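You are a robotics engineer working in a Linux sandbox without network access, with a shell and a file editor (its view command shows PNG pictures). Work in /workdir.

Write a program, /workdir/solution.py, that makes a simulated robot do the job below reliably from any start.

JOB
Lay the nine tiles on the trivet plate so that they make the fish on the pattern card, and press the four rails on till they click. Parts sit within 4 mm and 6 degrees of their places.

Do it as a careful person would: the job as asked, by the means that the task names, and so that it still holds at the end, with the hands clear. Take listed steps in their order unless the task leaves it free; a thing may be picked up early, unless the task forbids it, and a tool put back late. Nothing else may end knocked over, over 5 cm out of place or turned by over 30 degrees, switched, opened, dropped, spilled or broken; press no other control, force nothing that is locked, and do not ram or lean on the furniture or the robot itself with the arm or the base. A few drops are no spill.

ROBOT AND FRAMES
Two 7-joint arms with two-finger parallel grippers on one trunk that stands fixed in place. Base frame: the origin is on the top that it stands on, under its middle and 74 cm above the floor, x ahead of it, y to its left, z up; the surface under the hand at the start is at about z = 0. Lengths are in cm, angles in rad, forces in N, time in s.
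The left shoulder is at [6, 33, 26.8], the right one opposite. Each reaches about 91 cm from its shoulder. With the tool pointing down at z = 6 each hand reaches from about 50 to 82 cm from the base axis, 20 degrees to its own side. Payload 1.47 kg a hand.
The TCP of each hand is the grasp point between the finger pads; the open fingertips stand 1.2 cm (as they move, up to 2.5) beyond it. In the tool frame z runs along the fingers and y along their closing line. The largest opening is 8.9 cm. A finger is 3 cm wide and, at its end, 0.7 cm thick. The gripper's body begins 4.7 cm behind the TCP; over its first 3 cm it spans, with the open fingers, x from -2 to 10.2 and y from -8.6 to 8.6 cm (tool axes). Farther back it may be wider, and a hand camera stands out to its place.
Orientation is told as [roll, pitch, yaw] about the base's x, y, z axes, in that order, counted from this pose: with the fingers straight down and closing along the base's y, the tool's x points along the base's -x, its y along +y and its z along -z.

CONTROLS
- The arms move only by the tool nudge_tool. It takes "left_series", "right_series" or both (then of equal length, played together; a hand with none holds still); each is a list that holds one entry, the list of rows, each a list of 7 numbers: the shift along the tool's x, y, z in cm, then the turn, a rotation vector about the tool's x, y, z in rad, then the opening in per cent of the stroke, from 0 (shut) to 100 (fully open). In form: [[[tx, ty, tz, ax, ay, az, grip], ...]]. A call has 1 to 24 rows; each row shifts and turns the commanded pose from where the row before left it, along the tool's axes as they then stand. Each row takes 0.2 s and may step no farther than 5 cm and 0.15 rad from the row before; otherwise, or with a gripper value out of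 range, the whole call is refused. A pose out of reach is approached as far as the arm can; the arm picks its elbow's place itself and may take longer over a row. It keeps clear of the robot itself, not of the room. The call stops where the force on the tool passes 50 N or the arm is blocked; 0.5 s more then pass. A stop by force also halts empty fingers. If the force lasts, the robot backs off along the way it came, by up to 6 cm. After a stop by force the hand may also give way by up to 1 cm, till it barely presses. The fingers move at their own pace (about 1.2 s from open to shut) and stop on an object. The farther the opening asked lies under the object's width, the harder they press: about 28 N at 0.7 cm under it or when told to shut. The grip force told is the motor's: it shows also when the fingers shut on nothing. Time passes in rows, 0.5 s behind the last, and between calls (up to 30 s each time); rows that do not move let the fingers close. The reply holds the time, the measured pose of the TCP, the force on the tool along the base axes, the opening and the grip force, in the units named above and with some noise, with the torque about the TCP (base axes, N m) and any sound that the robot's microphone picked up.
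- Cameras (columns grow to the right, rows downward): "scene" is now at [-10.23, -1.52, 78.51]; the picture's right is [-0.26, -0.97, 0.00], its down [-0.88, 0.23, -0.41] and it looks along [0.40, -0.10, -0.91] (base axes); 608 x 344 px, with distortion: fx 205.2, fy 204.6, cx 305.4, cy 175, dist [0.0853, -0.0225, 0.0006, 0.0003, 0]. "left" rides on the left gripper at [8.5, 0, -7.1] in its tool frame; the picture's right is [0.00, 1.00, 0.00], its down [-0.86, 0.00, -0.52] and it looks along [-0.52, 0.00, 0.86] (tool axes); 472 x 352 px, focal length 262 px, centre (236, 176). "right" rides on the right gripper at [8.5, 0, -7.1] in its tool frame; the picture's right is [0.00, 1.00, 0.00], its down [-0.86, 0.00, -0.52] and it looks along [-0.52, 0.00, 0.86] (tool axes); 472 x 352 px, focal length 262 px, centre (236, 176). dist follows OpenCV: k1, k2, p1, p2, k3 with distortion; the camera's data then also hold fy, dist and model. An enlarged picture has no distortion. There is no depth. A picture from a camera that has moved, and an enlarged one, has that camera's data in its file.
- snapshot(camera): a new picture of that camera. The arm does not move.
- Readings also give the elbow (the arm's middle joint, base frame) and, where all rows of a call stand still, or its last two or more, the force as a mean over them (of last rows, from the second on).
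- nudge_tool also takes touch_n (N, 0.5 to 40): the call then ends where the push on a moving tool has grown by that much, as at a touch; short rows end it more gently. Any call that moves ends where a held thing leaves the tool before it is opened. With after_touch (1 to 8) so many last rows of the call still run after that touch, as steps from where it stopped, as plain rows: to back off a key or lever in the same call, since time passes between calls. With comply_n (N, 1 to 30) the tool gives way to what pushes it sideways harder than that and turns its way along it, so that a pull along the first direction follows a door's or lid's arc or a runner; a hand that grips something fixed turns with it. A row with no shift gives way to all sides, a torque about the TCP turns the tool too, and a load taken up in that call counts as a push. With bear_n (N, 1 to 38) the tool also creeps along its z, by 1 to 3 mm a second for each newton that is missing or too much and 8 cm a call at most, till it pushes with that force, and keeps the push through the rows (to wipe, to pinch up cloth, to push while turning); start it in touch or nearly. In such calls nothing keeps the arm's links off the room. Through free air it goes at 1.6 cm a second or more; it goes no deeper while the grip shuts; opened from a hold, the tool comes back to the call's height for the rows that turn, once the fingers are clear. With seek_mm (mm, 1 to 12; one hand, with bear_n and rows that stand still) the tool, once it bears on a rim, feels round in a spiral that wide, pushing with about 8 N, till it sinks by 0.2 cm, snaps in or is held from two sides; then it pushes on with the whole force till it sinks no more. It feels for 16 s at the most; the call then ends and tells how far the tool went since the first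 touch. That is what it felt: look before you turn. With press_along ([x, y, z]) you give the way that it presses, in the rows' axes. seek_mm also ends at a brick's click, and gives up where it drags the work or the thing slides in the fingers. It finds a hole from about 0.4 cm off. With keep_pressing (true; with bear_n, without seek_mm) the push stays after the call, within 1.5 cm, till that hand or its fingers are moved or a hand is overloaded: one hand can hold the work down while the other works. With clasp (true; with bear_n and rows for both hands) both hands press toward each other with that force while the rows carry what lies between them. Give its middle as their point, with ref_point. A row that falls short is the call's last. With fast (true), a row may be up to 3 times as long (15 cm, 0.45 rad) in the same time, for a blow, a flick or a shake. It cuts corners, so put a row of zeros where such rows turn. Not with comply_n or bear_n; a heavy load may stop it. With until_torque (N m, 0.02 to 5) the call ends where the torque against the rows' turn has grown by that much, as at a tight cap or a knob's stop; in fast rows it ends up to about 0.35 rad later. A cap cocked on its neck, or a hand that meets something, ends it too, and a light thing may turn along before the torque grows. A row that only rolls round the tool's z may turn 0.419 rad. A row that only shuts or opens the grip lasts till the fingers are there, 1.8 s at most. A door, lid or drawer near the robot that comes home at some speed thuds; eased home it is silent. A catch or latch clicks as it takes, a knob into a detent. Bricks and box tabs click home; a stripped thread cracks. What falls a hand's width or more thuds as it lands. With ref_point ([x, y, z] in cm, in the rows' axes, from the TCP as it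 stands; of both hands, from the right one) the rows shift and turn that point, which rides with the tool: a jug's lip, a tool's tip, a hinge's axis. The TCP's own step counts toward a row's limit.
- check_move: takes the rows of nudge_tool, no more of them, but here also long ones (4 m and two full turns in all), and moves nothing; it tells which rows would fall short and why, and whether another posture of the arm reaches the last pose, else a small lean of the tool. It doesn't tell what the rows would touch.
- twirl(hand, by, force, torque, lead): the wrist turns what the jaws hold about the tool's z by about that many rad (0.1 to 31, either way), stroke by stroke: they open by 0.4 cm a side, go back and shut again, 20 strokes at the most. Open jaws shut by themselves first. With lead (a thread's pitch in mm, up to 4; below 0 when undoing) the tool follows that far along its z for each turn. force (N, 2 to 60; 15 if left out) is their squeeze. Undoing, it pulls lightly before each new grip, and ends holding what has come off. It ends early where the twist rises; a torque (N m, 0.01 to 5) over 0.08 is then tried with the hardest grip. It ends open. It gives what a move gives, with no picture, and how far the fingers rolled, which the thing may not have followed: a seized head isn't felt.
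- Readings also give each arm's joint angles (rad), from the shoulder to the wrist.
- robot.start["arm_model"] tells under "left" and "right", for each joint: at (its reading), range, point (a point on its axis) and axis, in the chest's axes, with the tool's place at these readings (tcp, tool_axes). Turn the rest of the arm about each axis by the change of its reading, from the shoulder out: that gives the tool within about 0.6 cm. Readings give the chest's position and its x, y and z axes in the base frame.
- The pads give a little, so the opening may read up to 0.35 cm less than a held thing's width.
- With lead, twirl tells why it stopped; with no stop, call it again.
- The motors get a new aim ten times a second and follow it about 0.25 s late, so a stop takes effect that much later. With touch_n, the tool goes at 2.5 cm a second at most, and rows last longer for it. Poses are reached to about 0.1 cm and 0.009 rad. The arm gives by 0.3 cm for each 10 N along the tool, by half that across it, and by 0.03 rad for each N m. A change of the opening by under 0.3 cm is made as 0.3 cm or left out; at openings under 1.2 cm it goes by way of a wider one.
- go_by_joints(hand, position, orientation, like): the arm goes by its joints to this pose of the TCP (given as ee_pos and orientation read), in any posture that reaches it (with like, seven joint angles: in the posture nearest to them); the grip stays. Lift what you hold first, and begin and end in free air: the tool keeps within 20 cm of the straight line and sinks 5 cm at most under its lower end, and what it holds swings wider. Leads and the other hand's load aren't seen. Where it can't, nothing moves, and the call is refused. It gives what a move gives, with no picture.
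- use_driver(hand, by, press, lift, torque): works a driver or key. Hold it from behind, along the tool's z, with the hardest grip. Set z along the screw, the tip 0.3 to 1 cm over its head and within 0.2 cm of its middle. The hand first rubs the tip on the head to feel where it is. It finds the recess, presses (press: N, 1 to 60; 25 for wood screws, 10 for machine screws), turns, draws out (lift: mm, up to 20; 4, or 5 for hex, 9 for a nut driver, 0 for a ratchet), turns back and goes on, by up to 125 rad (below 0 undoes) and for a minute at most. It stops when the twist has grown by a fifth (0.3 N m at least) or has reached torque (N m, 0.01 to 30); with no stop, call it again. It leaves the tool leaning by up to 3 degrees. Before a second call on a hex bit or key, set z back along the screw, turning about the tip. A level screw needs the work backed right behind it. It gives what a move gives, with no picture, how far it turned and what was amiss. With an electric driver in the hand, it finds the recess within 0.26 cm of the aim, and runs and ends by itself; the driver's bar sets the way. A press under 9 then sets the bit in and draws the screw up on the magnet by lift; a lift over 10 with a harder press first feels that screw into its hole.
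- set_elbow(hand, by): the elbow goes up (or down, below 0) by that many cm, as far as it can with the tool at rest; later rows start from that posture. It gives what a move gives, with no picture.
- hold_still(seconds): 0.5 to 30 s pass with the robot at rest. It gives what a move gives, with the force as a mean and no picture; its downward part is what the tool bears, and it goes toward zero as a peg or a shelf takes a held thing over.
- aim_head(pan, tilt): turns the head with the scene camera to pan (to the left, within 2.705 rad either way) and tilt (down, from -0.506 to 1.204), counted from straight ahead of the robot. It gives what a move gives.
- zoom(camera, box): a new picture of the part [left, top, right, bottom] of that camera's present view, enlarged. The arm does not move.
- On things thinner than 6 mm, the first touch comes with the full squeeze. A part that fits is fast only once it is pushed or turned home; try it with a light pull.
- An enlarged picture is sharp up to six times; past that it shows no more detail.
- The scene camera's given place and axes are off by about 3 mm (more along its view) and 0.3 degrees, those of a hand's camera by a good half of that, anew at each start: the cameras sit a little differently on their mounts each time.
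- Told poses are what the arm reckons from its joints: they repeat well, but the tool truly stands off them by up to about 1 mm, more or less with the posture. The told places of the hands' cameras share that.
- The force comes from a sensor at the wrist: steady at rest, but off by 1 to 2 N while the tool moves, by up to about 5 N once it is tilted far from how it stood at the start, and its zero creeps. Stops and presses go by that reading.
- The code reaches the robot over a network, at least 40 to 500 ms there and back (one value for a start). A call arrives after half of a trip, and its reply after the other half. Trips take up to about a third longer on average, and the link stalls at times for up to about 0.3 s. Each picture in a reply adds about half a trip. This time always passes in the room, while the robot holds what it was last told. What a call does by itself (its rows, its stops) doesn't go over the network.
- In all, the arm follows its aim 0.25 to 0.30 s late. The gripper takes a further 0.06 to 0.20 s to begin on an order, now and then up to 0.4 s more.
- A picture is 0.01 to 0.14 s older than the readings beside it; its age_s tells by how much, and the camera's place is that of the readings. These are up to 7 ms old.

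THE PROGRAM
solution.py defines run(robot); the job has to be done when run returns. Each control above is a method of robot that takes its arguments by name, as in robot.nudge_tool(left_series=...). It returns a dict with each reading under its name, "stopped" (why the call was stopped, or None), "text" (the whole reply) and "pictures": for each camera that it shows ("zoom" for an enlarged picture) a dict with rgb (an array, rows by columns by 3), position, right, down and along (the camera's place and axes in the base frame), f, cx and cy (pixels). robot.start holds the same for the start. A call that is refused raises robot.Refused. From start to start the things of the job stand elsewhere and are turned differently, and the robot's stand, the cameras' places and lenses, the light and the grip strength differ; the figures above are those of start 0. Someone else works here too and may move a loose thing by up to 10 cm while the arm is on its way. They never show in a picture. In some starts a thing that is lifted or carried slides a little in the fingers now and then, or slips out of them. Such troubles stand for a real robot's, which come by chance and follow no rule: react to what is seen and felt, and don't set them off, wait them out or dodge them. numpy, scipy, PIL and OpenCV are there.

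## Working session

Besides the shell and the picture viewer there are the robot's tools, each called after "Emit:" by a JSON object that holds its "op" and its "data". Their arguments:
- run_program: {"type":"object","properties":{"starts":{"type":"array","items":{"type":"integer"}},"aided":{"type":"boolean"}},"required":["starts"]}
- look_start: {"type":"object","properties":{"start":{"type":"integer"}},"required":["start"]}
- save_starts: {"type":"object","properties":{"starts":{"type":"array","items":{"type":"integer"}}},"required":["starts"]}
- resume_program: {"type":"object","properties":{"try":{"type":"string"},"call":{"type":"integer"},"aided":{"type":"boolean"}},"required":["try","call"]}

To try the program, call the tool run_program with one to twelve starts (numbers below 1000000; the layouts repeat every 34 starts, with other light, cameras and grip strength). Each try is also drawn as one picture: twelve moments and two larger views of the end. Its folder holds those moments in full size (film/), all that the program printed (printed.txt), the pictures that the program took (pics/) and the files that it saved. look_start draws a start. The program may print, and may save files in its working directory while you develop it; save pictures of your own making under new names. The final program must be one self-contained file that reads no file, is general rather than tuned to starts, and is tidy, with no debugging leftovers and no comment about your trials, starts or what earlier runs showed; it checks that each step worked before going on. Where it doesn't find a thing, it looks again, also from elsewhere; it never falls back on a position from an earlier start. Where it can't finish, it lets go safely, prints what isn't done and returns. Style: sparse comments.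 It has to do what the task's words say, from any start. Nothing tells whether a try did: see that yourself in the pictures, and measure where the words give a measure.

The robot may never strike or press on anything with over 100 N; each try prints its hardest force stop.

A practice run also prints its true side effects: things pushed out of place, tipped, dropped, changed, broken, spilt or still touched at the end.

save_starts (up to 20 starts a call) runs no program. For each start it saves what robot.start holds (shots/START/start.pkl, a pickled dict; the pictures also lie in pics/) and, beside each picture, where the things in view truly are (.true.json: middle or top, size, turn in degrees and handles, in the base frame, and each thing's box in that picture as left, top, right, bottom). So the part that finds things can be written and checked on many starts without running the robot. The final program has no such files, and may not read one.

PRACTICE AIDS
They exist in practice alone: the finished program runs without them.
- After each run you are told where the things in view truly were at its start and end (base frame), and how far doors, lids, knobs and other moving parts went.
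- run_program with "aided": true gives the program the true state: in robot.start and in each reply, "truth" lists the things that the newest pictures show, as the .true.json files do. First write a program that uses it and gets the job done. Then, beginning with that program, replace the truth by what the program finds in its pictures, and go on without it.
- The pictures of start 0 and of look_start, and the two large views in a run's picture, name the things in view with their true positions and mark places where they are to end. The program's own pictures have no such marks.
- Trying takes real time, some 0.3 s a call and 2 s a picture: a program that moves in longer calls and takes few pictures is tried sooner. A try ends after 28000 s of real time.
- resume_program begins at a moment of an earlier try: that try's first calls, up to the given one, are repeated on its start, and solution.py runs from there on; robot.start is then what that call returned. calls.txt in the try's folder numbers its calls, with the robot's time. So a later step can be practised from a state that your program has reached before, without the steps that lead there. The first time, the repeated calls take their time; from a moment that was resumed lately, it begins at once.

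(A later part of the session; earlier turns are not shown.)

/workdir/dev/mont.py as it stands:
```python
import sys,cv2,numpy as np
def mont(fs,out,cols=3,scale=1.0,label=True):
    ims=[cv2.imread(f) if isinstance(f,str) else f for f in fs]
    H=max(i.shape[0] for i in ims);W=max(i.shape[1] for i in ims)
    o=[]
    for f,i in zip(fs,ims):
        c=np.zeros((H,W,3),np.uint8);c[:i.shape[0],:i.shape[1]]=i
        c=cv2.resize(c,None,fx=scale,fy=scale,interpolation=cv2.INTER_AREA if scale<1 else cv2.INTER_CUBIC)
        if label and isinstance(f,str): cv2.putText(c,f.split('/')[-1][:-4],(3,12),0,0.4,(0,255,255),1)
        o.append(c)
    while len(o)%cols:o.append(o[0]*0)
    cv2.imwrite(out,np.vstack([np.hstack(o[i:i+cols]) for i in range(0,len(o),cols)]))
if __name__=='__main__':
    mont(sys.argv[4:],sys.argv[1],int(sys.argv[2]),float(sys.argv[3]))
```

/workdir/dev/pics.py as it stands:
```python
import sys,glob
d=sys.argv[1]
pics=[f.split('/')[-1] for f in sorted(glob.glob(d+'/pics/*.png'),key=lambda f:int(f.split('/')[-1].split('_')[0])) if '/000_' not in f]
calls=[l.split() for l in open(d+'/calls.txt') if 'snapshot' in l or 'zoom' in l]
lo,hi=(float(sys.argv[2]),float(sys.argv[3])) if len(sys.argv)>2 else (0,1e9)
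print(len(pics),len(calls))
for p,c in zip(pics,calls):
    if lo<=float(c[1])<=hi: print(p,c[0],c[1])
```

```bash
cd /workdir; cat src/20_vision.py | sed -n 1,330p
```

```text
class View:
    """A picture with its camera; `mount` corrects a hand camera's place, in the tool's axes."""

    def __init__(self, picture, tool=None, opening=None, mount=None):
        self.rgb = np.asarray(picture["rgb"], np.float32)
        self.told = (np.array(picture["position"], float),
                     Rotation.from_matrix([picture["right"], picture["down"], picture["along"]]).as_matrix())
        self.position, self.axes = self.told
        self.f = picture["f"]
        self.centre = np.array([picture["cx"], picture["cy"]]) - 0.5
        self.tool = tool
        soft = cv2.GaussianBlur(self.rgb, (0, 0), 0.6) + 4
        self.blue = np.log(soft[..., 2] / soft[..., 0])
        self.red = soft[..., 0]
        self.light = soft.mean(2)
        self.cool = 1.55 * soft[..., 2] - soft[..., 0]
        self.open = np.ones(self.red.shape, np.float32)
        self.open[:2] = self.open[-2:] = self.open[:, :2] = self.open[:, -2:] = 0
        if tool is not None:
            self.remount(mount)
            self.hide_fingers(opening)

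    def remount(self, mount):
        R = self.tool[1]
        self.position = self.told[0] + R @ mount[:3]
        self.axes = self.told[1] @ Rotation.from_rotvec(-R @ mount[3:]).as_matrix()

    def hide(self, corners):
        outline = cv2.convexHull(np.clip(self.project(corners), -5000, 5000).astype(np.int32))
        cv2.fillConvexPoly(self.open, outline, 0)

    def hide_fingers(self, opening):
        p, R = self.tool
        tip, inner = tip_length(opening), opening / 2 - 0.15
        for s in (-1, 1):
            for x, y, z in (((-1.7, 1.7), (inner, inner + 1.0), (tip + 0.15, tip - 1.2)),
                            ((-1.7, 1.7), (inner, inner + 1.6), (tip - 0.9, tip - 4.0)),
                            ((-1.8, 1.8), (inner - 0.2, inner + 2.6), (tip - 3.3, -4.7))):
                self.hide(p + np.array(list(itertools.product(x, s * np.array(y), z))) @ R.T)

    def project(self, points):
        local = (points - self.position) @ self.axes.T
        return self.f * local[..., :2] / np.maximum(local[..., 2:], 1e-2) + self.centre

    def on_level(self, pixels, z):
        flat = (np.asarray(pixels, float) - self.centre) / self.f
        rays = np.concatenate([flat, np.ones_like(flat[..., :1])], -1) @ self.axes
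        return self.position + rays * ((z - self.position[2]) / np.minimum(rays[..., 2], -1e-3))[..., None]

    def sample(self, image, points):
        return pick_pixels(image, self.project(points))

    def sees(self, points):
        return self.sample(self.open, points) > 0.99

    def pixel_size(self, point):
        ray = point - self.position
        return abs(ray @ self.axes[2]) / self.f

    def plan_view(self, z, scale, centre, half):
        """Pixels that show a square of the level z from above, and the places they stand for."""
        steps = np.arange(-int(half * scale), int(half * scale) + 1) / scale
        places = np.stack(np.meshgrid(centre[0] + steps, centre[1] + steps), -1)
        return np.clip(self.project(at_height(places, z)), -99, 9999).astype(np.float32), places

    def footprint(self):
        """Middle and half size of a square of the table that holds what the picture shows."""
        h, w = self.red.shape
        corners = np.clip(self.on_level([(0, 0), (w, 0), (0, h), (w, h)], 0)[:, :2], TABLE_LOW, TABLE_HIGH)
        return (corners.min(0) + corners.max(0)) / 2, np.ptp(corners, axis=0).max() / 2


def at_height(places, z):
    places = np.asarray(places, float)
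    return np.concatenate([places, np.broadcast_to(z, places.shape[:-1])[..., None]], -1)


def placed(pose, points):
    """Points of a thing (x, y and height) in the base frame, for its planar pose."""
    return points @ turn3(pose[2]).T + [pose[0], pose[1], 0]


def flat_pose(centre, axes):
    return np.r_[centre[:2], np.arctan2(axes[1, 0], axes[0, 0])]


def displaced(centre, axes, free, x):
    """A frame moved along and turned about its own axes; `free` tells which of those six x holds."""
    full = np.zeros(6)
    full[free] = x
    return centre + axes @ full[:3], axes @ Rotation.from_rotvec(full[3:] / 2.5).as_matrix()


def pick_pixels(image, pixels):
    return ndimage.map_coordinates(image, [pixels[..., 1], pixels[..., 0]], order=1)


def remap(image, pixels):
    return cv2.remap(image, pixels, None, cv2.INTER_LINEAR)


def find_edges(view, image, points, normals, reach, least):
    """Where the image rises most steeply along each normal: pixels, their directions and which were found."""
    pixels = view.project(points)
    ways = view.project(points + 0.01 * normals) - pixels
    along = view.project(points + 0.01 * np.cross(normals, UP)) - pixels
    across = along[:, ::-1] * [1, -1] / (np.linalg.norm(along, axis=1, keepdims=True) + 1e-9)
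    across *= np.sign((across * ways).sum(1, keepdims=True))
    span = np.maximum(reach * np.abs((across * ways).sum(1)) / 0.01, 2.0)
    half = int(min(np.percentile(span, 90), 40) * 2) + 3
    steps = np.arange(-half, half + 1) / 2
    line = pixels[:, None] + steps[:, None] * across[:, None]
    side = across[:, None, ::-1] * [1, -1]
    profile = sum(pick_pixels(image, line + k * side) for k in (-1, 0, 1)) / 3
    slope = ndimage.gaussian_filter1d(profile, 1.6, axis=1, order=1, mode="nearest") * 2
    usable = ndimage.minimum_filter1d(pick_pixels(view.open, line), 9, axis=1) > 0.99
    peaks = (slope[:, 1:-1] >= slope[:, :-2]) & (slope[:, 1:-1] > slope[:, 2:])
    peaks &= usable[:, 1:-1] & (np.abs(steps[1:-1]) <= span[:, None])
    k = (slope[:, 1:-1] * peaks).argmax(1) + 1
    rows = np.arange(len(k))
    a, b, c = slope[rows, k - 1], slope[rows, k], slope[rows, k + 1]
    offset = steps[k] + 0.25 * (a - c) / np.minimum(a - 2 * b + c, -1e-9)
    return pixels + offset[:, None] * across, across, peaks[rows, k - 1] & (b > least)


def edge_misfit(view, points, found):
    pixels, across, good = found
    return ((view.project(points[good]) - pixels[good]) * across[good]).sum(1)


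def box_outline(view, pose, half, heights, spacing):
    """Points and normals of an upright box's outline against what lies round it, in the box's own frame."""
    eye = relative(pose, np.r_[view.position[:2], 0])
    points, normals = [], []
    for axis, sign in itertools.product((0, 1), (-1, 1)):
        run = half[1 - axis] - 0.3
        side = np.zeros((max(int(2 * run / spacing), 5), 3))
        side[:, axis], side[:, 1 - axis] = sign * half[axis], np.linspace(-run, run, len(side))
        side[:, 2] = heights[0] if sign * eye[axis] > half[axis] else heights[1]
        points.append(side)
        normals.append(np.tile(sign * np.eye(3)[axis], (len(side), 1)))
    return np.vstack(points), np.vstack(normals)


def card_point(card, x, up):
    """A point of the card's face, from its picture's middle, in the sizes of the real trivet."""
    slope = CARD_PICTURE[1] + CARD_SCALE * np.asarray(up, float)
    local = np.stack(np.broadcast_arrays(CARD_PICTURE[0] + CARD_SCALE * np.asarray(x, float),
                                         CARD_FOOT + slope * np.sin(CARD_LEAN), slope * np.cos(CARD_LEAN)), -1)
    return placed(card, local)


def find_card(view):
    """The card's pose and the corners of its blue picture in the view, or None."""
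    level = max(0.35, 0.5 * np.percentile(view.blue, 99.5))
    gap = 2 * int(view.f / 250) + 3
    mask = cv2.morphologyEx((view.blue > level).astype(np.uint8), cv2.MORPH_CLOSE, np.ones((gap, gap), np.uint8))
    model = card_point(np.zeros(3), *(1.5 * PITCH * SQUARE).T)
    best = None
    for contour in cv2.findContours(mask, cv2.RETR_EXTERNAL, cv2.CHAIN_APPROX_SIMPLE)[0]:
        hull = cv2.convexHull(contour)
        if cv2.contourArea(hull) < (10 * view.f / 100) ** 2 or len(hull) < 4:
            continue
        quad = cv2.approxPolyN(hull.astype(np.float32), 4).reshape(4, 2)
        for order, k in itertools.product((1, -1), range(4)):
            corners = np.roll(quad[::order], k, 0)
            seen = view.on_level(corners, model[:, 2])[:, :2]
            a, b = (model[:, :2] - model[:, :2].mean(0)) @ [1, 1j], (seen - seen.mean(0)) @ [1, 1j]
            yaw = np.angle(b @ a.conj())
            if np.abs(a * np.exp(1j * yaw) - b).max() > 5:
                continue
            fit = least_squares(lambda x: (view.project(placed(x, model)) - corners).ravel(),
                                np.r_[seen.mean(0) - turn2(yaw) @ model[:, :2].mean(0), yaw])
            error = np.abs(fit.fun).max() * view.pixel_size(np.r_[seen.mean(0), 12])
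            if error < 2.5 and (best is None or error < best[0]):
                best = error, fit.x, corners
    return best and best[1:]


def read_pattern(view, corners):
    """The card's picture seen square on: 0 for the glaze, 1 for the scratched lines. None if it isn't whole."""
    def mapped(H, places):
        return cv2.perspectiveTransform(places.reshape(1, -1, 2), H).reshape(places.shape)

    H = cv2.getPerspectiveTransform(np.float32(1.5 * PITCH * SQUARE), np.float32(corners))
    run = np.linspace(-6.5, 6.5, 40)
    for reach in (0.4, 0.25, 0.25):
        steps = np.linspace(-reach, reach, 41)
        lines = []
        for k in range(4):
            side = np.stack(np.broadcast_arrays(run[:, None], -BORDER + steps), -1) @ turn2(k * np.pi / 2).T
            profile = pick_pixels(view.red, mapped(H, side))
            weight = np.maximum(profile - (profile.min(1) + profile.max(1))[:, None] / 2, 0) + 1e-6
            ridge = (side * weight[..., None]).sum(1) / weight.sum(1)[:, None]
            dx, dy, x, y = cv2.fitLine(np.float32(ridge), cv2.DIST_L1, 0, 1e-3, 1e-3).ravel()
            if np.percentile(np.abs((ridge - [x, y]) @ [-dy, dx]), 85) > 0.08 and reach < 0.3:
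                return None
            lines.append(np.cross([x, y, 1], [x + dx, y + dy, 1]))
        meets = np.array([np.cross(lines[k - 1], lines[k]) for k in range(4)], float)
        H = cv2.getPerspectiveTransform(np.float32(BORDER * SQUARE), np.float32(mapped(H, meets[:, :2] / meets[:, 2:])))
    steps = np.arange(-PATTERN_HALF, PATTERN_HALF + 1) / PATTERN_SCALE
    pixels = mapped(H, np.stack(np.meshgrid(steps, steps), -1)).astype(np.float32)
    red = cv2.remap(view.rgb[..., 0], pixels, None, cv2.INTER_CUBIC)
    low, high = np.percentile(red, [25, 90])
    return np.clip((red - low) / (high - low), -0.1, 1.2)


class TileFinder:
    """Finds and tells the tiles by the nine fields of the card's picture."""
    SCALE, ANGLES = 5, np.radians(np.arange(0, 360, 10))

    def __init__(self, pattern):
        steps = np.arange(-2.36 * PATTERN_SCALE, 2.36 * PATTERN_SCALE + 1) / PATTERN_SCALE
        self.inner = np.stack(np.meshgrid(steps, steps), -1)
        self.faces = [pick_pixels(pattern, (self.inner + PITCH * cell) * PATTERN_SCALE + PATTERN_HALF) for cell in CELLS]
        self.radius = int(3.4 * self.SCALE)
        steps = np.arange(-self.radius, self.radius + 1) / self.SCALE
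        window = np.stack(np.meshgrid(steps, steps), -1).reshape(-1, 2)
        local = np.array([window @ turn2(a) for a in self.ANGLES])
        self.masks = (np.abs(local).max(-1) < 2.3).astype(np.float32)
        shapes = np.array([pick_pixels(self.blurred(k, 0.17), (local + 2.36) * PATTERN_SCALE) for k in range(9)])
        shapes = (shapes - ((shapes * self.masks).sum(-1) / self.masks.sum(-1))[..., None]) * self.masks
        self.shapes = (shapes / np.linalg.norm(shapes, axis=-1, keepdims=True)).astype(np.float32)

    def blurred(self, tile, sigma):
        return ndimage.gaussian_filter(self.faces[tile], sigma * PATTERN_SCALE, mode="nearest")

    def guesses(self, view, place, z, reach, tiles):
        """The best coarse pose near a place for each of the tiles, best first."""
        pixels, places = view.plan_view(z, self.SCALE, place, reach + self.radius / self.SCALE)
        blur = np.sqrt(max((0.17 / view.pixel_size(np.r_[place, z])) ** 2 - 1, 0.1))
        tone = remap(cv2.GaussianBlur(100 * np.exp(-np.maximum(view.blue, -0.3)), (0, 0), blur), pixels)
        size = 2 * self.radius + 1
        patches = np.lib.stride_tricks.sliding_window_view(tone, (size, size)).reshape(-1, size * size)
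        spread = patches ** 2 @ self.masks.T - (patches @ self.masks.T) ** 2 / self.masks.sum(1)
        spread = np.sqrt(np.maximum(spread, 0) + 25 * self.masks.sum(1))
        middles = places[self.radius:-self.radius, self.radius:-self.radius].reshape(-1, 2)
        found = []
        for tile in tiles:
            scores = patches @ self.shapes[tile].T / spread
            for _ in range(1 if len(tiles) > 1 else 4):
                i, a = np.unravel_index(scores.argmax(), scores.shape)
                found.append((scores[i, a], tile, np.r_[middles[i], wrap(self.ANGLES[a])]))
                scores[np.linalg.norm(middles - middles[i], axis=1) < 1.5] = 0
        return sorted(found, key=lambda g: -g[0])

    def fit(self, view, tile, centre, axes, free, blurs=(0.2, 0.0)):
        """Fits a tile's face, moving the `free` ones of x, y, z and the turns about them. Gives centre, axes, match."""
        pixel = view.pixel_size(centre)
        flat = FACE_SCALE * self.inner[::2, ::2].reshape(-1, 2)
        match = 0.0
        for blur in blurs:
            sigma = max(blur, 0.06, pixel)
            face = self.blurred(tile, np.sqrt(sigma ** 2 - 0.05 ** 2))[::2, ::2].ravel()
            image = cv2.GaussianBlur(view.red, (0, 0), np.sqrt(max((sigma / pixel) ** 2 - 1, 0.05)))
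            keep = view.sees(centre + flat @ axes[:, :2].T) & (np.abs(flat).max(1) < 2.5 - min(2 * sigma, 0.3))
            if keep.mean() < 0.4:
                return centre, axes, 0.0
            shading = np.c_[np.ones(len(flat)), flat, flat ** 2, flat.prod(1)]
            basis = np.linalg.qr(np.c_[shading, face[:, None] * shading[:, :3]][keep])[0]

            def seen(x):
                c, R = displaced(centre, axes, free, x)
                return view.sample(image, c + flat[keep] @ R[:, :2].T)

            def unshaded(values):
                return values - basis[:, :6] @ (basis[:, :6].T @ values)

            def misfit(x):
                detail = unshaded(seen(x))
                return (detail - basis @ (basis.T @ detail)) / (detail.std() + 0.01)

            x = descend(misfit, np.zeros(len(free)), 0.01, 0.3)
            a, b = unshaded(np.log(seen(x) + 20)), unshaded(np.log(face[keep] + 0.45))
            match = a @ b / (np.sqrt((a @ a) * (b @ b)) + 1e-6) if a.std() > 0.02 else 0.0
            centre, axes = displaced(centre, axes, free, x)
        return centre, axes, match

    def near(self, view, place, reach):
        """The tile that lies near a place, as (tile, centre, axes, match), or None."""
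        fits = [(tile, *self.fit(view, tile, np.r_[pose[:2], THICKNESS], turn3(pose[2]), LEVEL))
                for score, tile, pose in self.guesses(view, place, THICKNESS, reach, range(9))[:3] if score > 0.5]
        if fits and max(f[3] for f in fits) < 0.93:
            raised = [(tile, *self.fit(view, tile, centre, axes, ANYHOW, (0.3, 0.15, 0.0)))
                      for tile, centre, axes, match in fits if match > 0.3]
            fits += [f for f in raised if 0.9 < f[1][2] < 4.5 and f[2][2, 2] > 0.8 and f[3] > 0.9]
        return max((f for f in fits if f[3] > 0.9), key=lambda f: f[3], default=None)

    def search(self, view, tile, place, reach, hints=()):
        """One tile, also where it leans or lies on others, as (centre, axes, match), or None."""
        guesses = [(score, np.r_[pose[:2], top], turn3(pose[2])) for top in (THICKNESS, LAID_TOP, 3.1, 4.3)
                   for score, _, pose in self.guesses(view, place, top, reach, [tile]) if score > 0.35]
        best = None, None, 0.89
        for centre, axes in [*hints, *(guess[1:] for guess in sorted(guesses, key=lambda guess: -guess[0])[:8])]:
            fit = self.fit(view, tile, centre, axes, ANYHOW, (0.3, 0.15, 0.0))
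            if 0.4 < fit[0][2] < 5.5 and fit[1][2, 2] > 0.7 and fit[2] > best[2]:
                best = fit
            if best[2] > 0.93:
                break
        return None if best[0] is None else best

    def all(self, view):
        pixels, places = view.plan_view(THICKNESS, 4, *view.footprint())
        mask = ((remap(view.blue, pixels) > 0.3) & (remap(view.open, pixels) > 0.99)).astype(np.uint8)
        labels, _ = ndimage.label(cv2.morphologyEx(mask, cv2.MORPH_CLOSE, np.ones((5, 5), np.uint8)))
        found = []
        for k, box in enumerate(ndimage.find_objects(labels), 1):
            spots = places[box][labels[box] == k]
            if len(spots) < 5 or np.ptp(spots, axis=0).max() > 15:
                continue
            for _ in range(3):
                for _, centre, axes, _ in found:
                    middle = view.on_level(view.project(centre), THICKNESS)[:2]
                    spots = spots[np.abs((spots - middle) @ axes[:2, :2]).max(1) > 3.2]
                if len(spots) < 5:
                    break
                hit = self.near(view, spots.mean(0), 3.4)
                if hit is None or any(hit[0] == f[0] for f in found):
                    break
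                found.append(hit)
        return found


def descend(misfit, x, probe, stride, rounds=12):
    """Gauss-Newton with a bounded step."""
    for _ in range(rounds):
        r = misfit(x)
        J = np.array([(misfit(x + d) - misfit(x - d)) / (2 * probe) for d in probe * np.eye(len(x))]).T
```

```bash
cd /workdir; cat src/20_vision.py | sed -n 330,564p; cd runs/061_start145/pics; python /workdir/dev/mont.py /workdir/tmp/m.png 2 1.5 667_right.png 685_left.png 687_left.png 689_left.png
```

```text
        J = np.array([(misfit(x + d) - misfit(x - d)) / (2 * probe) for d in probe * np.eye(len(x))]).T
        step = np.linalg.lstsq(J.T @ J + 1e-6 * np.eye(len(x)), -J.T @ r, rcond=None)[0]
        x = x + step * min(1, stride / (np.abs(step).max() + 1e-12))
        if np.abs(step).max() < 0.001:
            break
    return x


def hole_rims(kind):
    """Points round a rail's two holes, in its own frame with the top at zero, and their normals."""
    normals = at_height(unit(np.linspace(0, 2 * np.pi, 16, endpoint=False)).T, 0)
    points = [HOLE_RADIUS * normals + [s * RAIL_HOLES[kind], 0, 0] for s in (-1, 1)]
    return np.vstack(points), np.vstack([normals, normals])


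def fit_rail(view, kind, centre, axes, free, reach=0.5):
    """Fits a rail's top by its outline and holes, as TileFinder.fit does a tile's. Gives centre, axes, match."""
    rims, rim_normals = hole_rims(kind)
    for span in (reach, 0.2, 0.12):
        outline, normals = box_outline(view, flat_pose(centre, axes), (RAIL_HALF[kind], RAIL_WIDTH / 2), (-THICKNESS, 0), 0.5)
        sides = find_edges(view, view.cool, centre + outline @ axes.T, normals @ axes.T, span, 2.5)
        holes = find_edges(view, view.red, centre + rims @ axes.T, rim_normals @ axes.T, min(span, 0.3), 4)
        if holes[2].sum() < 8:
            return centre, axes, 0.0

        def misfit(x):
            c, R = displaced(centre, axes, free, x)
            return np.r_[0.3 * edge_misfit(view, c + outline @ R.T, sides), edge_misfit(view, c + rims @ R.T, holes), x]

        x = least_squares(misfit, np.zeros(len(free)), loss="cauchy", f_scale=0.5).x
        centre, axes = displaced(centre, axes, free, x)
    close = np.abs(edge_misfit(view, centre + rims @ axes.T, holes)) < max(0.8, 0.06 / view.pixel_size(centre))
    return centre, axes, close.sum() / len(rims)


def find_rails(view, top=THICKNESS):
    """Rails at about a height, as (kind, centre, axes), told by their two holes in a strip of darker wood."""
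    scale = 7
    pixels, places = view.plan_view(top, scale, *view.footprint())
    blur = max(0.08 / view.pixel_size(np.r_[view.footprint()[0], top]), 0.3)
    light = np.log(remap(cv2.GaussianBlur(view.light, (0, 0), blur), pixels) + 1)
    xx, xy, yy = (ndimage.gaussian_filter(light, 0.25 * scale, order=o) for o in ((0, 2), (1, 1), (2, 0)))
    pits = (0.25 * scale) ** 2 * (xx + yy - np.hypot(xx - yy, 2 * xy)) / 2
    brown = cv2.blur(remap(view.blue, pixels), (9, 9)) < -0.3
    peaks = (pits > 0.08) & (pits == ndimage.maximum_filter(pits, 9)) & brown & (remap(view.open, pixels) > 0.99)
    spots = places[peaks][np.argsort(-pits[peaks])][:40]
    found, used = [], set()
    for j, i in ((j, i) for j in range(len(spots)) for i in range(j)):
        along = spots[j] - spots[i]
        kind = int(np.linalg.norm(along) / 2 > np.mean(RAIL_HOLES))
        if abs(np.linalg.norm(along) / 2 - RAIL_HOLES[kind]) > 0.3 or used & {i, j}:
            continue
        pose = np.r_[spots[i] + along / 2, np.arctan2(along[1], along[0])]
        run = np.linspace(-1, 1, 25) * (RAIL_HALF[kind] - 0.5)
        strips = placed(pose, np.stack(np.broadcast_arrays(run, np.array([[0.55], [-0.55], [2.1], [-2.1]]), top), -1))
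        seen, blue = view.sees(strips), view.sample(view.blue, strips)
        if seen.all(0).sum() < 10:
            continue
        blue = blue[:, seen.all(0)]
        wood = np.median(blue[:2])
        even = wood < -0.35 and np.percentile(np.abs(blue[:2] - wood), 85) < 0.2
        if even and np.percentile(blue[2:].max(0), 20) > wood + 0.12 and np.median(blue[2:].min(0)) > wood - 0.08:
            centre, axes, match = fit_rail(view, kind, np.r_[pose[:2], top], turn3(pose[2]), LEVEL)
            if match > 0.4:
                found.append((kind, centre, axes))
                used |= {i, j}
    return found


def fit_rail_on_edge(view, kind, centre, axes, free):
    """As fit_rail, for a rail that stands on a narrow side and so shows no holes from above."""
    for span in (0.7, 0.3, 0.2):
        outline, normals = box_outline(view, flat_pose(centre, axes), (RAIL_HALF[kind], THICKNESS / 2), (-RAIL_WIDTH, 0), 0.5)
        sides = find_edges(view, view.cool, centre + outline @ axes.T, normals @ axes.T, span, 2.0)

        def misfit(x):
            c, R = displaced(centre, axes, free, x)
            return np.r_[edge_misfit(view, c + outline @ R.T, sides), x]

        x = least_squares(misfit, np.zeros(len(free)), loss="cauchy", f_scale=1.0).x
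        centre, axes = displaced(centre, axes, free, x)
    close = normals[sides[2]][np.abs(edge_misfit(view, centre + outline @ axes.T, sides)) < 1.5]
    ends = (close[:, 0] > 0).any() + (close[:, 0] < 0).any()
    return centre, axes, min((close[:, 1] > 0).sum(), (close[:, 1] < 0).sum()) / (normals[:, 1] > 0).sum() * (ends > 0)


def find_rails_on_edge(view, kind):
    """Rails of a kind that stand on a narrow side, as (centre, axes)."""
    scale = 5
    pixels, places = view.plan_view(1.5, scale, *view.footprint())
    blue, seen = remap(view.blue, pixels), remap(view.open, pixels) > 0.99
    wood = seen & (blue < -0.2)
    if wood.sum() < 200:
        return []
    found = []
    for darker in (0.16, 0.26):
        mask = np.uint8(seen & (blue < np.median(blue[wood]) - darker))
        labels, _ = ndimage.label(cv2.morphologyEx(mask, cv2.MORPH_OPEN, np.ones((3, 3), np.uint8)))
        for k, box in enumerate(ndimage.find_objects(labels), 1):
            middle, size, angle = cv2.minAreaRect(np.float32(places[box][labels[box] == k]))
            if abs(max(size) - 2 * RAIL_HALF[kind] - 0.8) > 2 or min(size) > 4:
                continue
            pixel, axes = view.project(np.r_[middle, 1.5]), turn3(np.radians(angle) + np.pi / 2 * (size[1] > size[0]))
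            fits = [fit_rail_on_edge(view, kind, view.on_level(pixel, under + 1.5) + 0.6 * UP, axes, RAISED)
                    for under in (0, LAID_TOP)]
            centre, axes, match = max(fits, key=lambda f: f[2])
            if match > 0.75 and 1.6 < centre[2] < 4.7 and all(np.linalg.norm(centre - f[0]) > 1 for f in found):
                found.append((centre, axes))
    return found


def plate_edges(view, pose, reach):
    points, normals = box_outline(view, pose, (PLATE_HALF, PLATE_HALF), (0, PLATE_TOP), 0.3)
    keep = (np.abs(points[:, 0]) > 2.9) | (points[:, 1] < 0)
    points, normals = points[keep], normals[keep]
    world, ways = placed(pose, points), normals @ turn3(pose[2]).T
    found = find_edges(view, np.sqrt(view.red), world, ways, reach, 0.4)
    inside, outside = (pick_pixels(view.blue, found[0] + k * found[1]) for k in (-4, 4))
    steep = ((world - view.position) * ways).sum(1) < 1.7 * view.position[2]
    return points, normals, (*found[:2], found[2] & steep & (outside < inside - 0.12) & (inside > -0.35))


def fit_plate(view, pose, reach=0.6):
    """Fits the plate's outline. Gives the pose and how many points bear it out along its x and y."""
    start = pose
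    for span in (reach, min(reach, 0.4), 0.15):
        points, normals, found = plate_edges(view, pose, span)
        if found[2].sum() < 12:
            return start, np.zeros(2)
        weight = np.where(points[found[2], 2] > 0, 1, 0.5)

        def misfit(x):
            return np.r_[weight * edge_misfit(view, placed(x, points), found), 0.3 * (x - start) * [1, 1, 10]]

        pose = least_squares(misfit, pose, loss="cauchy", f_scale=0.7 + 3 * span, x_scale=[1, 1, 0.1]).x
    close = np.abs(edge_misfit(view, placed(pose, points), found)) < 1.0
    return pose, np.abs(normals[found[2]][close, :2]).sum(0)


def shows_plate(view, pose):
    """Whether the plate's edges lie near that pose, both along and across it."""
    _, normals, found = plate_edges(view, pose, 0.6)
    return np.abs(normals[found[2], :2]).sum(0).min() > 30


def shows_bare(view, plate, seat):
    """Whether the plate's face, which is greyer than the table, shows where a rail's top should be."""
    line = placed(compose(plate, seat * [0.94, 0.94, 1]), at_height(np.linspace((-7, 0), (7, 0), 29), LAID_TOP))
    table = placed(plate, at_height(15 * unit(np.linspace(0, 2 * np.pi, 60)).T, 0))
    line, table = (view.sample(view.blue, points[view.sees(points)]) for points in (line, table))
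    return (line > np.median(table) + 0.06).sum() > 8


def count_pins(view, pose):
    pins = placed(pose, at_height(PINS, 1.5))
    return (view.sees(pins) & (view.sample(ndimage.minimum_filter(view.blue, 7), pins) < -1.15)).sum()


def register(view, pose, marks, pixels, edge_weight, slack):
    """The plate's pose by its edges and by marks on it; corrects the camera's height and tilt to suit."""
    centre, axes = np.r_[pose[:2], LAID_TOP], turn3(pose[2])
    points, _, found = plate_edges(view, pose, 0.25)
    weight = edge_weight * np.where(points[found[2], 2] > 0, 1, 0.4)

    def misfit(x):
        c, R = displaced(centre, axes, ANYHOW, x)
        errors = np.r_[edge_misfit(view, c + (points - LAID_TOP * UP) @ R.T, found),
                       (view.project(c + (marks - LAID_TOP * UP) @ R.T) - pixels).ravel()]
        softened = np.sign(errors) * np.sqrt(np.log1p((errors / 0.8) ** 2))
        return np.r_[softened * np.r_[weight, np.ones(pixels.size)], x / [slack, slack, 0.12, 0.012, 0.012, 0.3 * slack]]

    c, R = displaced(centre, axes, ANYHOW, least_squares(misfit, np.zeros(6), x_scale=0.01).x)
    pose = flat_pose(c, R)
    back = turn3(pose[2]) @ R.T
    view.position, view.axes = np.r_[c[:2], LAID_TOP] + back @ (view.position - c), view.axes @ back.T
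    return pose


def fit_mount(views, poses):
    """How a hand's camera sits on its mount, from its views of the plate. Gives that and the plate's pose."""
    spread = np.r_[0.2, 0.2, 0.25, [0.004] * 3]

    def misfit(x, edges, scatter):
        errors = [x[:6] / spread, x[9:] / 0.04]
        for view, (points, _, found), slack in zip(views, edges, x[9:].reshape(-1, 3)):
            view.remount(x[:6])
            pixels = edge_misfit(view, placed(x[6:9], points) + slack, found)
            errors.append(0.5 * scatter * np.tanh(pixels / scatter) * np.where(points[found[2], 2] > 0, 1, 0.4))
        return np.concatenate(errors)

    x = np.r_[np.zeros(6), poses[-1], np.zeros(3 * len(views))]
    for reach, scatter in ((1.0, 12), (0.5, 3), (0.3, 1)):
        edges = [plate_edges(view, pose, reach) for view, pose in zip(views, poses)]
        x = least_squares(misfit, x, x_scale="jac", args=(edges, scatter)).x
        poses = [x[6:9]] * len(views)
    return x[:6], x[6:9]


def find_plate(view):
    """The plate as (pose, whether its tab was made out), or None."""
    scale = 2
    pixels, places = view.plan_view(PLATE_TOP, scale, *view.footprint())
    seen = remap(view.open, pixels) > 0.99
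    blue, light = remap(view.blue, pixels), remap(view.light, pixels)
    wood = seen & (blue < -0.2) & (blue > -0.85)
    if wood.sum() < 200:
        return None
    bright, tone = np.median(light[wood]), np.median(blue[wood])
    wood = seen & (np.abs(blue - tone) < 0.15) & (light > 0.55 * bright)
    dark = seen & (blue > tone + 0.2) & (blue < tone + 0.75) & (light < 0.62 * bright)
    cover = (dark | (seen & (blue > 0.5))).astype(np.float32) - wood
    steps = np.arange(-17 * scale, 17 * scale + 1) / scale
    window = np.stack(np.meshgrid(steps, steps), -1)
    best = (0,)
    for yaw in np.radians(np.arange(0, 90, 4)):
        extent = np.abs(window @ turn2(yaw)).max(-1)
        inside, ring = (extent < PLATE_HALF) & (extent > 6.5), (extent > PLATE_HALF + 0.3) & (extent < PLATE_HALF + 2)
        within = cv2.filter2D(cover, -1, np.float32(inside / inside.sum()), borderType=cv2.BORDER_CONSTANT)
        around = cv2.filter2D(np.float32(wood) - dark, -1, np.float32(ring / ring.sum()), borderType=cv2.BORDER_CONSTANT)
        score = np.maximum(within, 0) * np.maximum(around, 0)
        best = max(best, (score.max(), yaw, tuple(places.reshape(-1, 2)[score.argmax()])))
    if best[0] < 0.2:
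        return None
    pose, support = fit_plate(view, np.r_[best[2], best[1]], 1.2)
    if support.min() < 12:
        return None
    tab = np.array([(x, PLATE_HALF + y, PLATE_TOP) for x in (-1.5, -1.2, 1.2, 1.5) for y in (1.3, 2.0, 2.7)])
    evidence = []
    for k in range(4):
        spots = (placed(pose + [0, 0, k * np.pi / 2], tab)[:, :2] - places[0, 0]) * scale
        evidence.append(pick_pixels(np.float32(dark) - wood, spots).mean())
    order = np.argsort(evidence)[::-1]
    pose[2] = wrap(pose[2] + order[0] * np.pi / 2)
    return pose, evidence[order[1]] < -0.3 and evidence[order[0]] > evidence[order[1]] + 0.5 or (
        evidence[order[0]] > 0.7 and evidence[order[1]] < 0.2)
```

View /workdir/tmp/m.png

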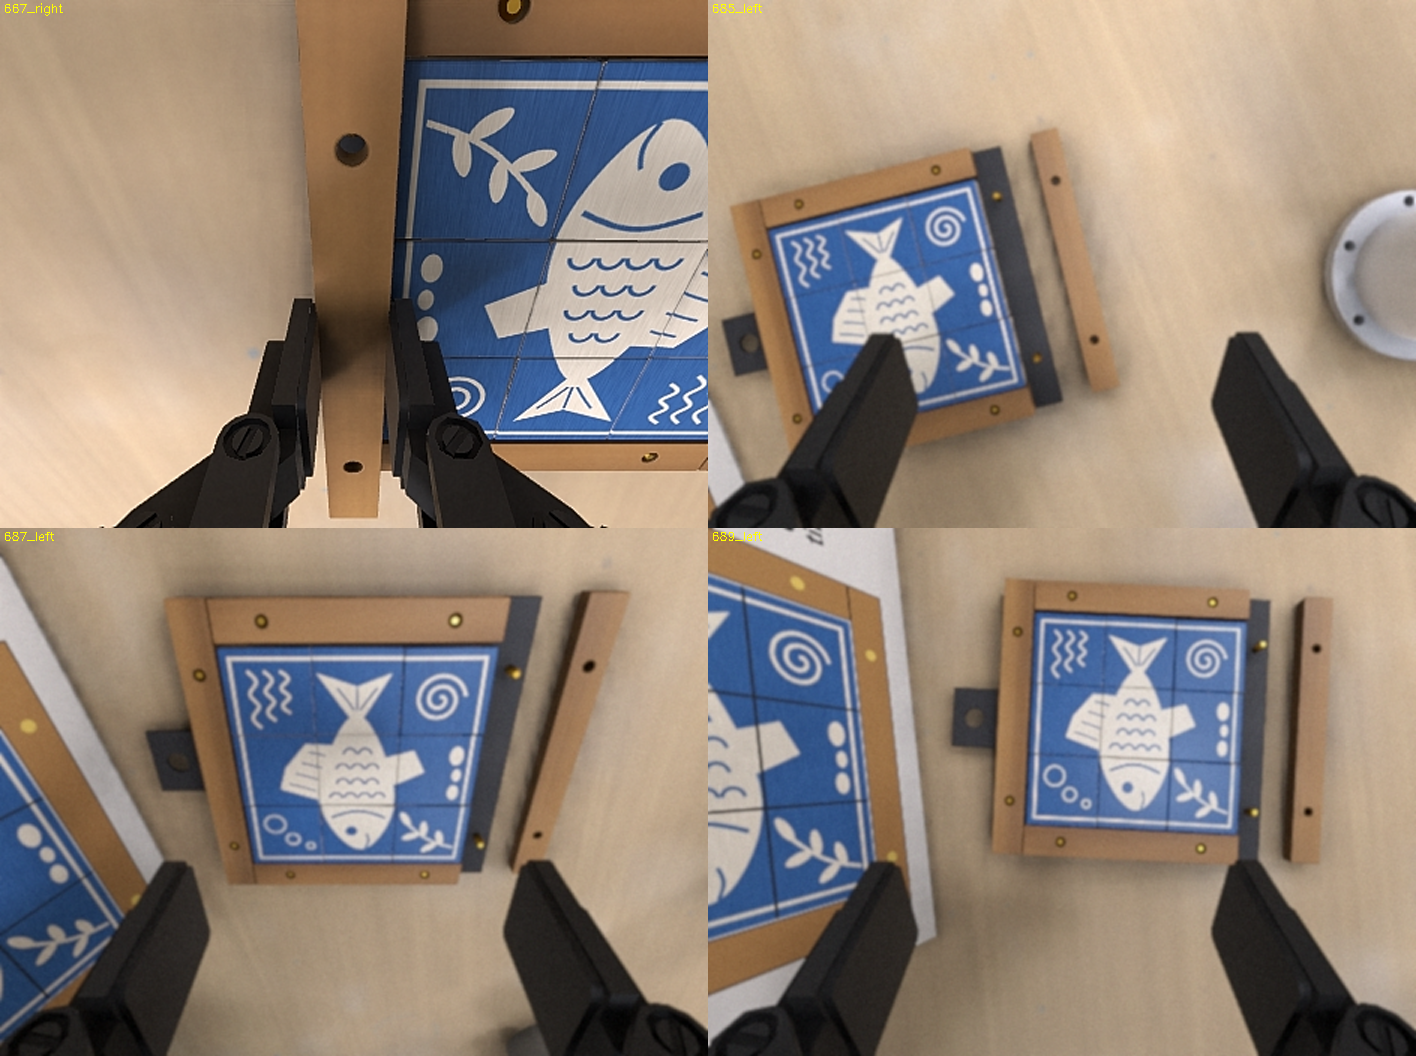

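```bash
cd /workdir; cat runs/061_start145/pics/689_left.json | head -50; grep -E "DEV press" runs/061_start126/dev.log | cut -c1-80; for d in runs/0{49,5?,60,61}_start*; do s=$(grep -E "MISPLACE|TURNED|ROLL|TIPPING|DEV press (24|30|36)|CLASP|is not in the fingers|SWEEP" $d/dev.log 2>/dev/null | awk '/MISPLACE/{printf " |FLIP"} /TURNED/{printf " T"} /ROLL/{printf " r%s%s", $6, ($7=="ON"?"e":"")} /TIPPING/{printf " TIP-%s-%s", $3,$4} /press/{ if ($0 ~ /snap/) printf " SNAP"; else if ($3==36 || ($3==30 && last==30)) printf " NOCLICK"; last=$3} /rail is not in the fingers/{printf " slip"} /SWEEP/{printf " sw"}'); case "$s" in *" T"*) echo "$(basename $d): $s" | cut -c1-400;; esac; done
```

```text
{"position": [40.95, -8.86, 30.09], "right": [-0.7694, -0.6388, 0.0011], "down": [-0.6388, 0.7694, 0.0016], "along": [-0.0018, 0.0005, -1.0], "f": 261.5, "cx": 236.0, "cy": 176.0, "age_s": 0.078}DEV press 8 0.24 0.24 [-0.4, -1.3, 5.9] None
DEV press 16 0.24 0.22 [-3.0, -1.7, 14.9] None
DEV press 24 0.24 0.11 [-2.7, -1.9, 21.9] snap
DEV press 8 0.2 0.18 [-0.1, -2.4, 7.7] None
DEV press 16 0.2 0.08 [-3.7, -3.0, 15.5] snap
DEV press 24 0.2 0.08 [-2.9, -1.1, 21.6] None
DEV press 8 0.22 0.2 [-0.7, -0.7, 7.1] None
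DEV press 16 0.22 0.19 [-2.8, -0.4, 15.6] None
DEV press 24 0.22 0.08 [-3.2, -1.8, 22.9] snap
DEV press 8 0.11 0.09 [-1.0, -2.0, 8.4] None
DEV press 16 0.11 0.1 [-0.3, -0.2, 1.2] None
DEV press 24 0.11 0.09 [-1.8, -1.9, 20.3] None
DEV press 30 0.11 0.09 [-2.1, -1.7, 28.0] None
DEV press 30 0.11 0.09 [-1.1, -1.7, 29.2] None
049_start113:  |FLIP sw SNAP SNAP |FLIP sw sw slip slip TIP-back-False SNAP
049_start116:  |FLIP NOCLICK T SNAP SNAP SNAP |FLIP TIP-back-False SNAP
049_start118:  slip slip |FLIP NOCLICK T SNAP |FLIP NOCLICK sw NOCLICK sw NOCLICK NOCLICK sw NOCLICK NOCLICK sw
049_start119:  |FLIP NOCLICK NOCLICK sw NOCLICK NOCLICK T slip slip TIP-back-False SNAP NOCLICK sw NOCLICK T SNAP |FLIP TIP-back-False SNAP
049_start46:  |FLIP NOCLICK sw NOCLICK NOCLICK T sw sw sw sw |FLIP SNAP SNAP
049_start77:  |FLIP NOCLICK T SNAP |FLIP NOCLICK
049_start84:  slip slip |FLIP NOCLICK sw NOCLICK sw NOCLICK T SNAP SNAP |FLIP NOCLICK NOCLICK sw NOCLICK slip slip NOCLICK
054_start113:  slip slip |FLIP sw SNAP |FLIP r2.6e TIP-back-False SNAP
054_start116:  |FLIP r2.4 r2.9e TIP-back-False SNAP SNAP SNAP |FLIP r2.7e r2.7e r2.7e TIP-back-False SNAP
054_start118:  |FLIP r2.9 r4.0 T r3.5 SNAP |FLIP r3.4 T r3.5 SNAP
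054_start119:  |FLIP r1.7e r1.8e r1.8e r1.8e r1.9e sw r4.9e TIP-back-False SNAP SNAP |FLIP r2.4 r2.7e TIP-back-False SNAP
054_start121:  |FLIP SNAP |FLIP r1.0e r1.0e r0.6 sw r3.4 r3.4 T sw r2.2 r2.3 r3.1 r2.9 r3.9 SNAP NOCLICK
054_start46:  SNAP |FLIP r3.6 T sw r5.8 SNAP |FLIP r-0.6 r-0.7 SNAP SNAP
054_start77:  |FLIP r3.0 r4.9 T r1.9e TIP-away-True SNAP |FLIP r3.3 slip slip slip slip sw NOCLICK
054_start84:  SNAP slip slip |FLIP r2.5 r4.3 T sw r4.8 SNAP SNAP |FLIP r3.1e TIP-back-False SNAP
060_start124:  SNAP SNAP |FLIP T r3.9 NOCLICK T sw r5.1 SNAP SNAP
060_start126:  SNAP |FLIP T sw r5.2e sw slip slip r6.0e r6.0e sw sw sw SNAP TIP-back-False SNAP
060_start127:  SNAP |FLIP T r2.4e TIP-back-True SNAP T r3.4 NOCLICK T sw r4.5 SNAP
060_start130:  SNAP |FLIP T r3.5 NOCLICK T sw r4.8 SNAP |FLIP T sw r5.0 r5.3e r5.5e TIP-back-True T r3.4 NOCLICK T sw r4.1 SNAP SNAP
060_start133:  |FLIP T r2.5e r2.4e r2.4e TIP-away-True slip slip NOCLICK T sw r4.2 SNAP |FLIP T r3.0 r4.3 NOCLICK T sw r5.4 SNAP SNAP
060_start135:  |FLIP T r1.7 sw r4.1e TIP-away-True NOCLICK T r3.1 r4.4 SNAP |FLIP T r3.6 NOCLICK T sw r5.8 SNAP
060_start136:  |FLIP T r2.4e TIP-away-True NOCLICK T sw r5.3e TIP-away-True SNAP SNAP
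060_start138:  SNAP SNAP SNAP |FLIP T r2.6e slip slip sw r6.7e TIP-away-True NOCLICK T r2.2 sw r2.5 r2.6 r2.6 r3.9 NOCLICK T r3.6 r4.4 slip slip NOCLICK sw
060_start141:  |FLIP T r3.9 NOCLICK T sw r4.8 |FLIP T r3.1 r3.5 NOCLICK T sw r4.9 SNAP SNAP
060_start144:  |FLIP T r3.3 NOCLICK SNAP T r4.0 SNAP
060_start145:  SNAP |FLIP T r3.3e slip slip sw NOCLICK T r3.3 SNAP SNAP |FLIP T r4.3 NOCLICK T sw r5.1 SNAP
060_start146:  SNAP SNAP |FLIP T r3.6 NOCLICK T sw r3.9 NOCLICK T r3.3 SNAP
061_start126:  SNAP |FLIP T r2.7e r2.6e TIP-away-True SNAP NOCLICK
061_start128:  |FLIP T r2.1 r1.9e r2.0 r1.9e sw r3.7 SNAP SNAP |FLIP T r3.5 NOCLICK T sw r5.0 SNAP SNAP
061_start130:  SNAP |FLIP T r2.8 r3.5 NOCLICK T sw r4.8 SNAP |FLIP T sw r5.2 NOCLICK T r2.8 r5.0 SNAP SNAP
061_start131:  |FLIP T r3.1 sw r3.1 r3.0 sw r3.1 r3.1 r3.0 sw r3.0 r3.1 r3.1 sw r3.0 r3.1 r3.1 sw |FLIP SNAP SNAP
061_start135:  |FLIP T r2.6e r2.6e TIP-away-True NOCLICK T sw r4.8 SNAP |FLIP T r3.2 NOCLICK T sw r5.3 SNAP
061_start138:  SNAP SNAP |FLIP T r3.6 NOCLICK T sw r2.7 r4.1 NOCLICK T r3.6 SNAP
061_start139:  SNAP SNAP |FLIP T r2.9e TIP-back-True T sw r4.0 NOCLICK T r2.9 r4.9 sw r3.3 r3.3 r3.4 r3.3 r4.7 SNAP
061_start144:  |FLIP T r3.3e TIP-back-True SNAP T r3.4 NOCLICK T sw r5.1 SNAP
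061_start145:  SNAP |FLIP T r2.2 r4.1 slip slip sw SNAP |FLIP T r3.2 NOCLICK T sw r4.4 slip slip TIP-back-False
```

```bash
cd /workdir; python dev/pics.py runs/061_start131 600 700 | head; cd runs/061_start131; ls film | head -20
```

```text
119 119
367_left.png 322 602.5
375_left.png 329 615.2
377_left.png 331 617.5
389_left.png 342 645.2
391_left.png 344 647.5
393_left.png 346 651.3
396_left.png 349 657.2
404_left.png 357 672.1
407_left.png 360 678.4
00_0s.png
01_25s.png
02_62s.png
03_115s.png
04_163s.png
05_230s.png
06_324s.png
07_452s.png
08_611s.png
09_758s.png
10_890s.png
11_1015s.png
```

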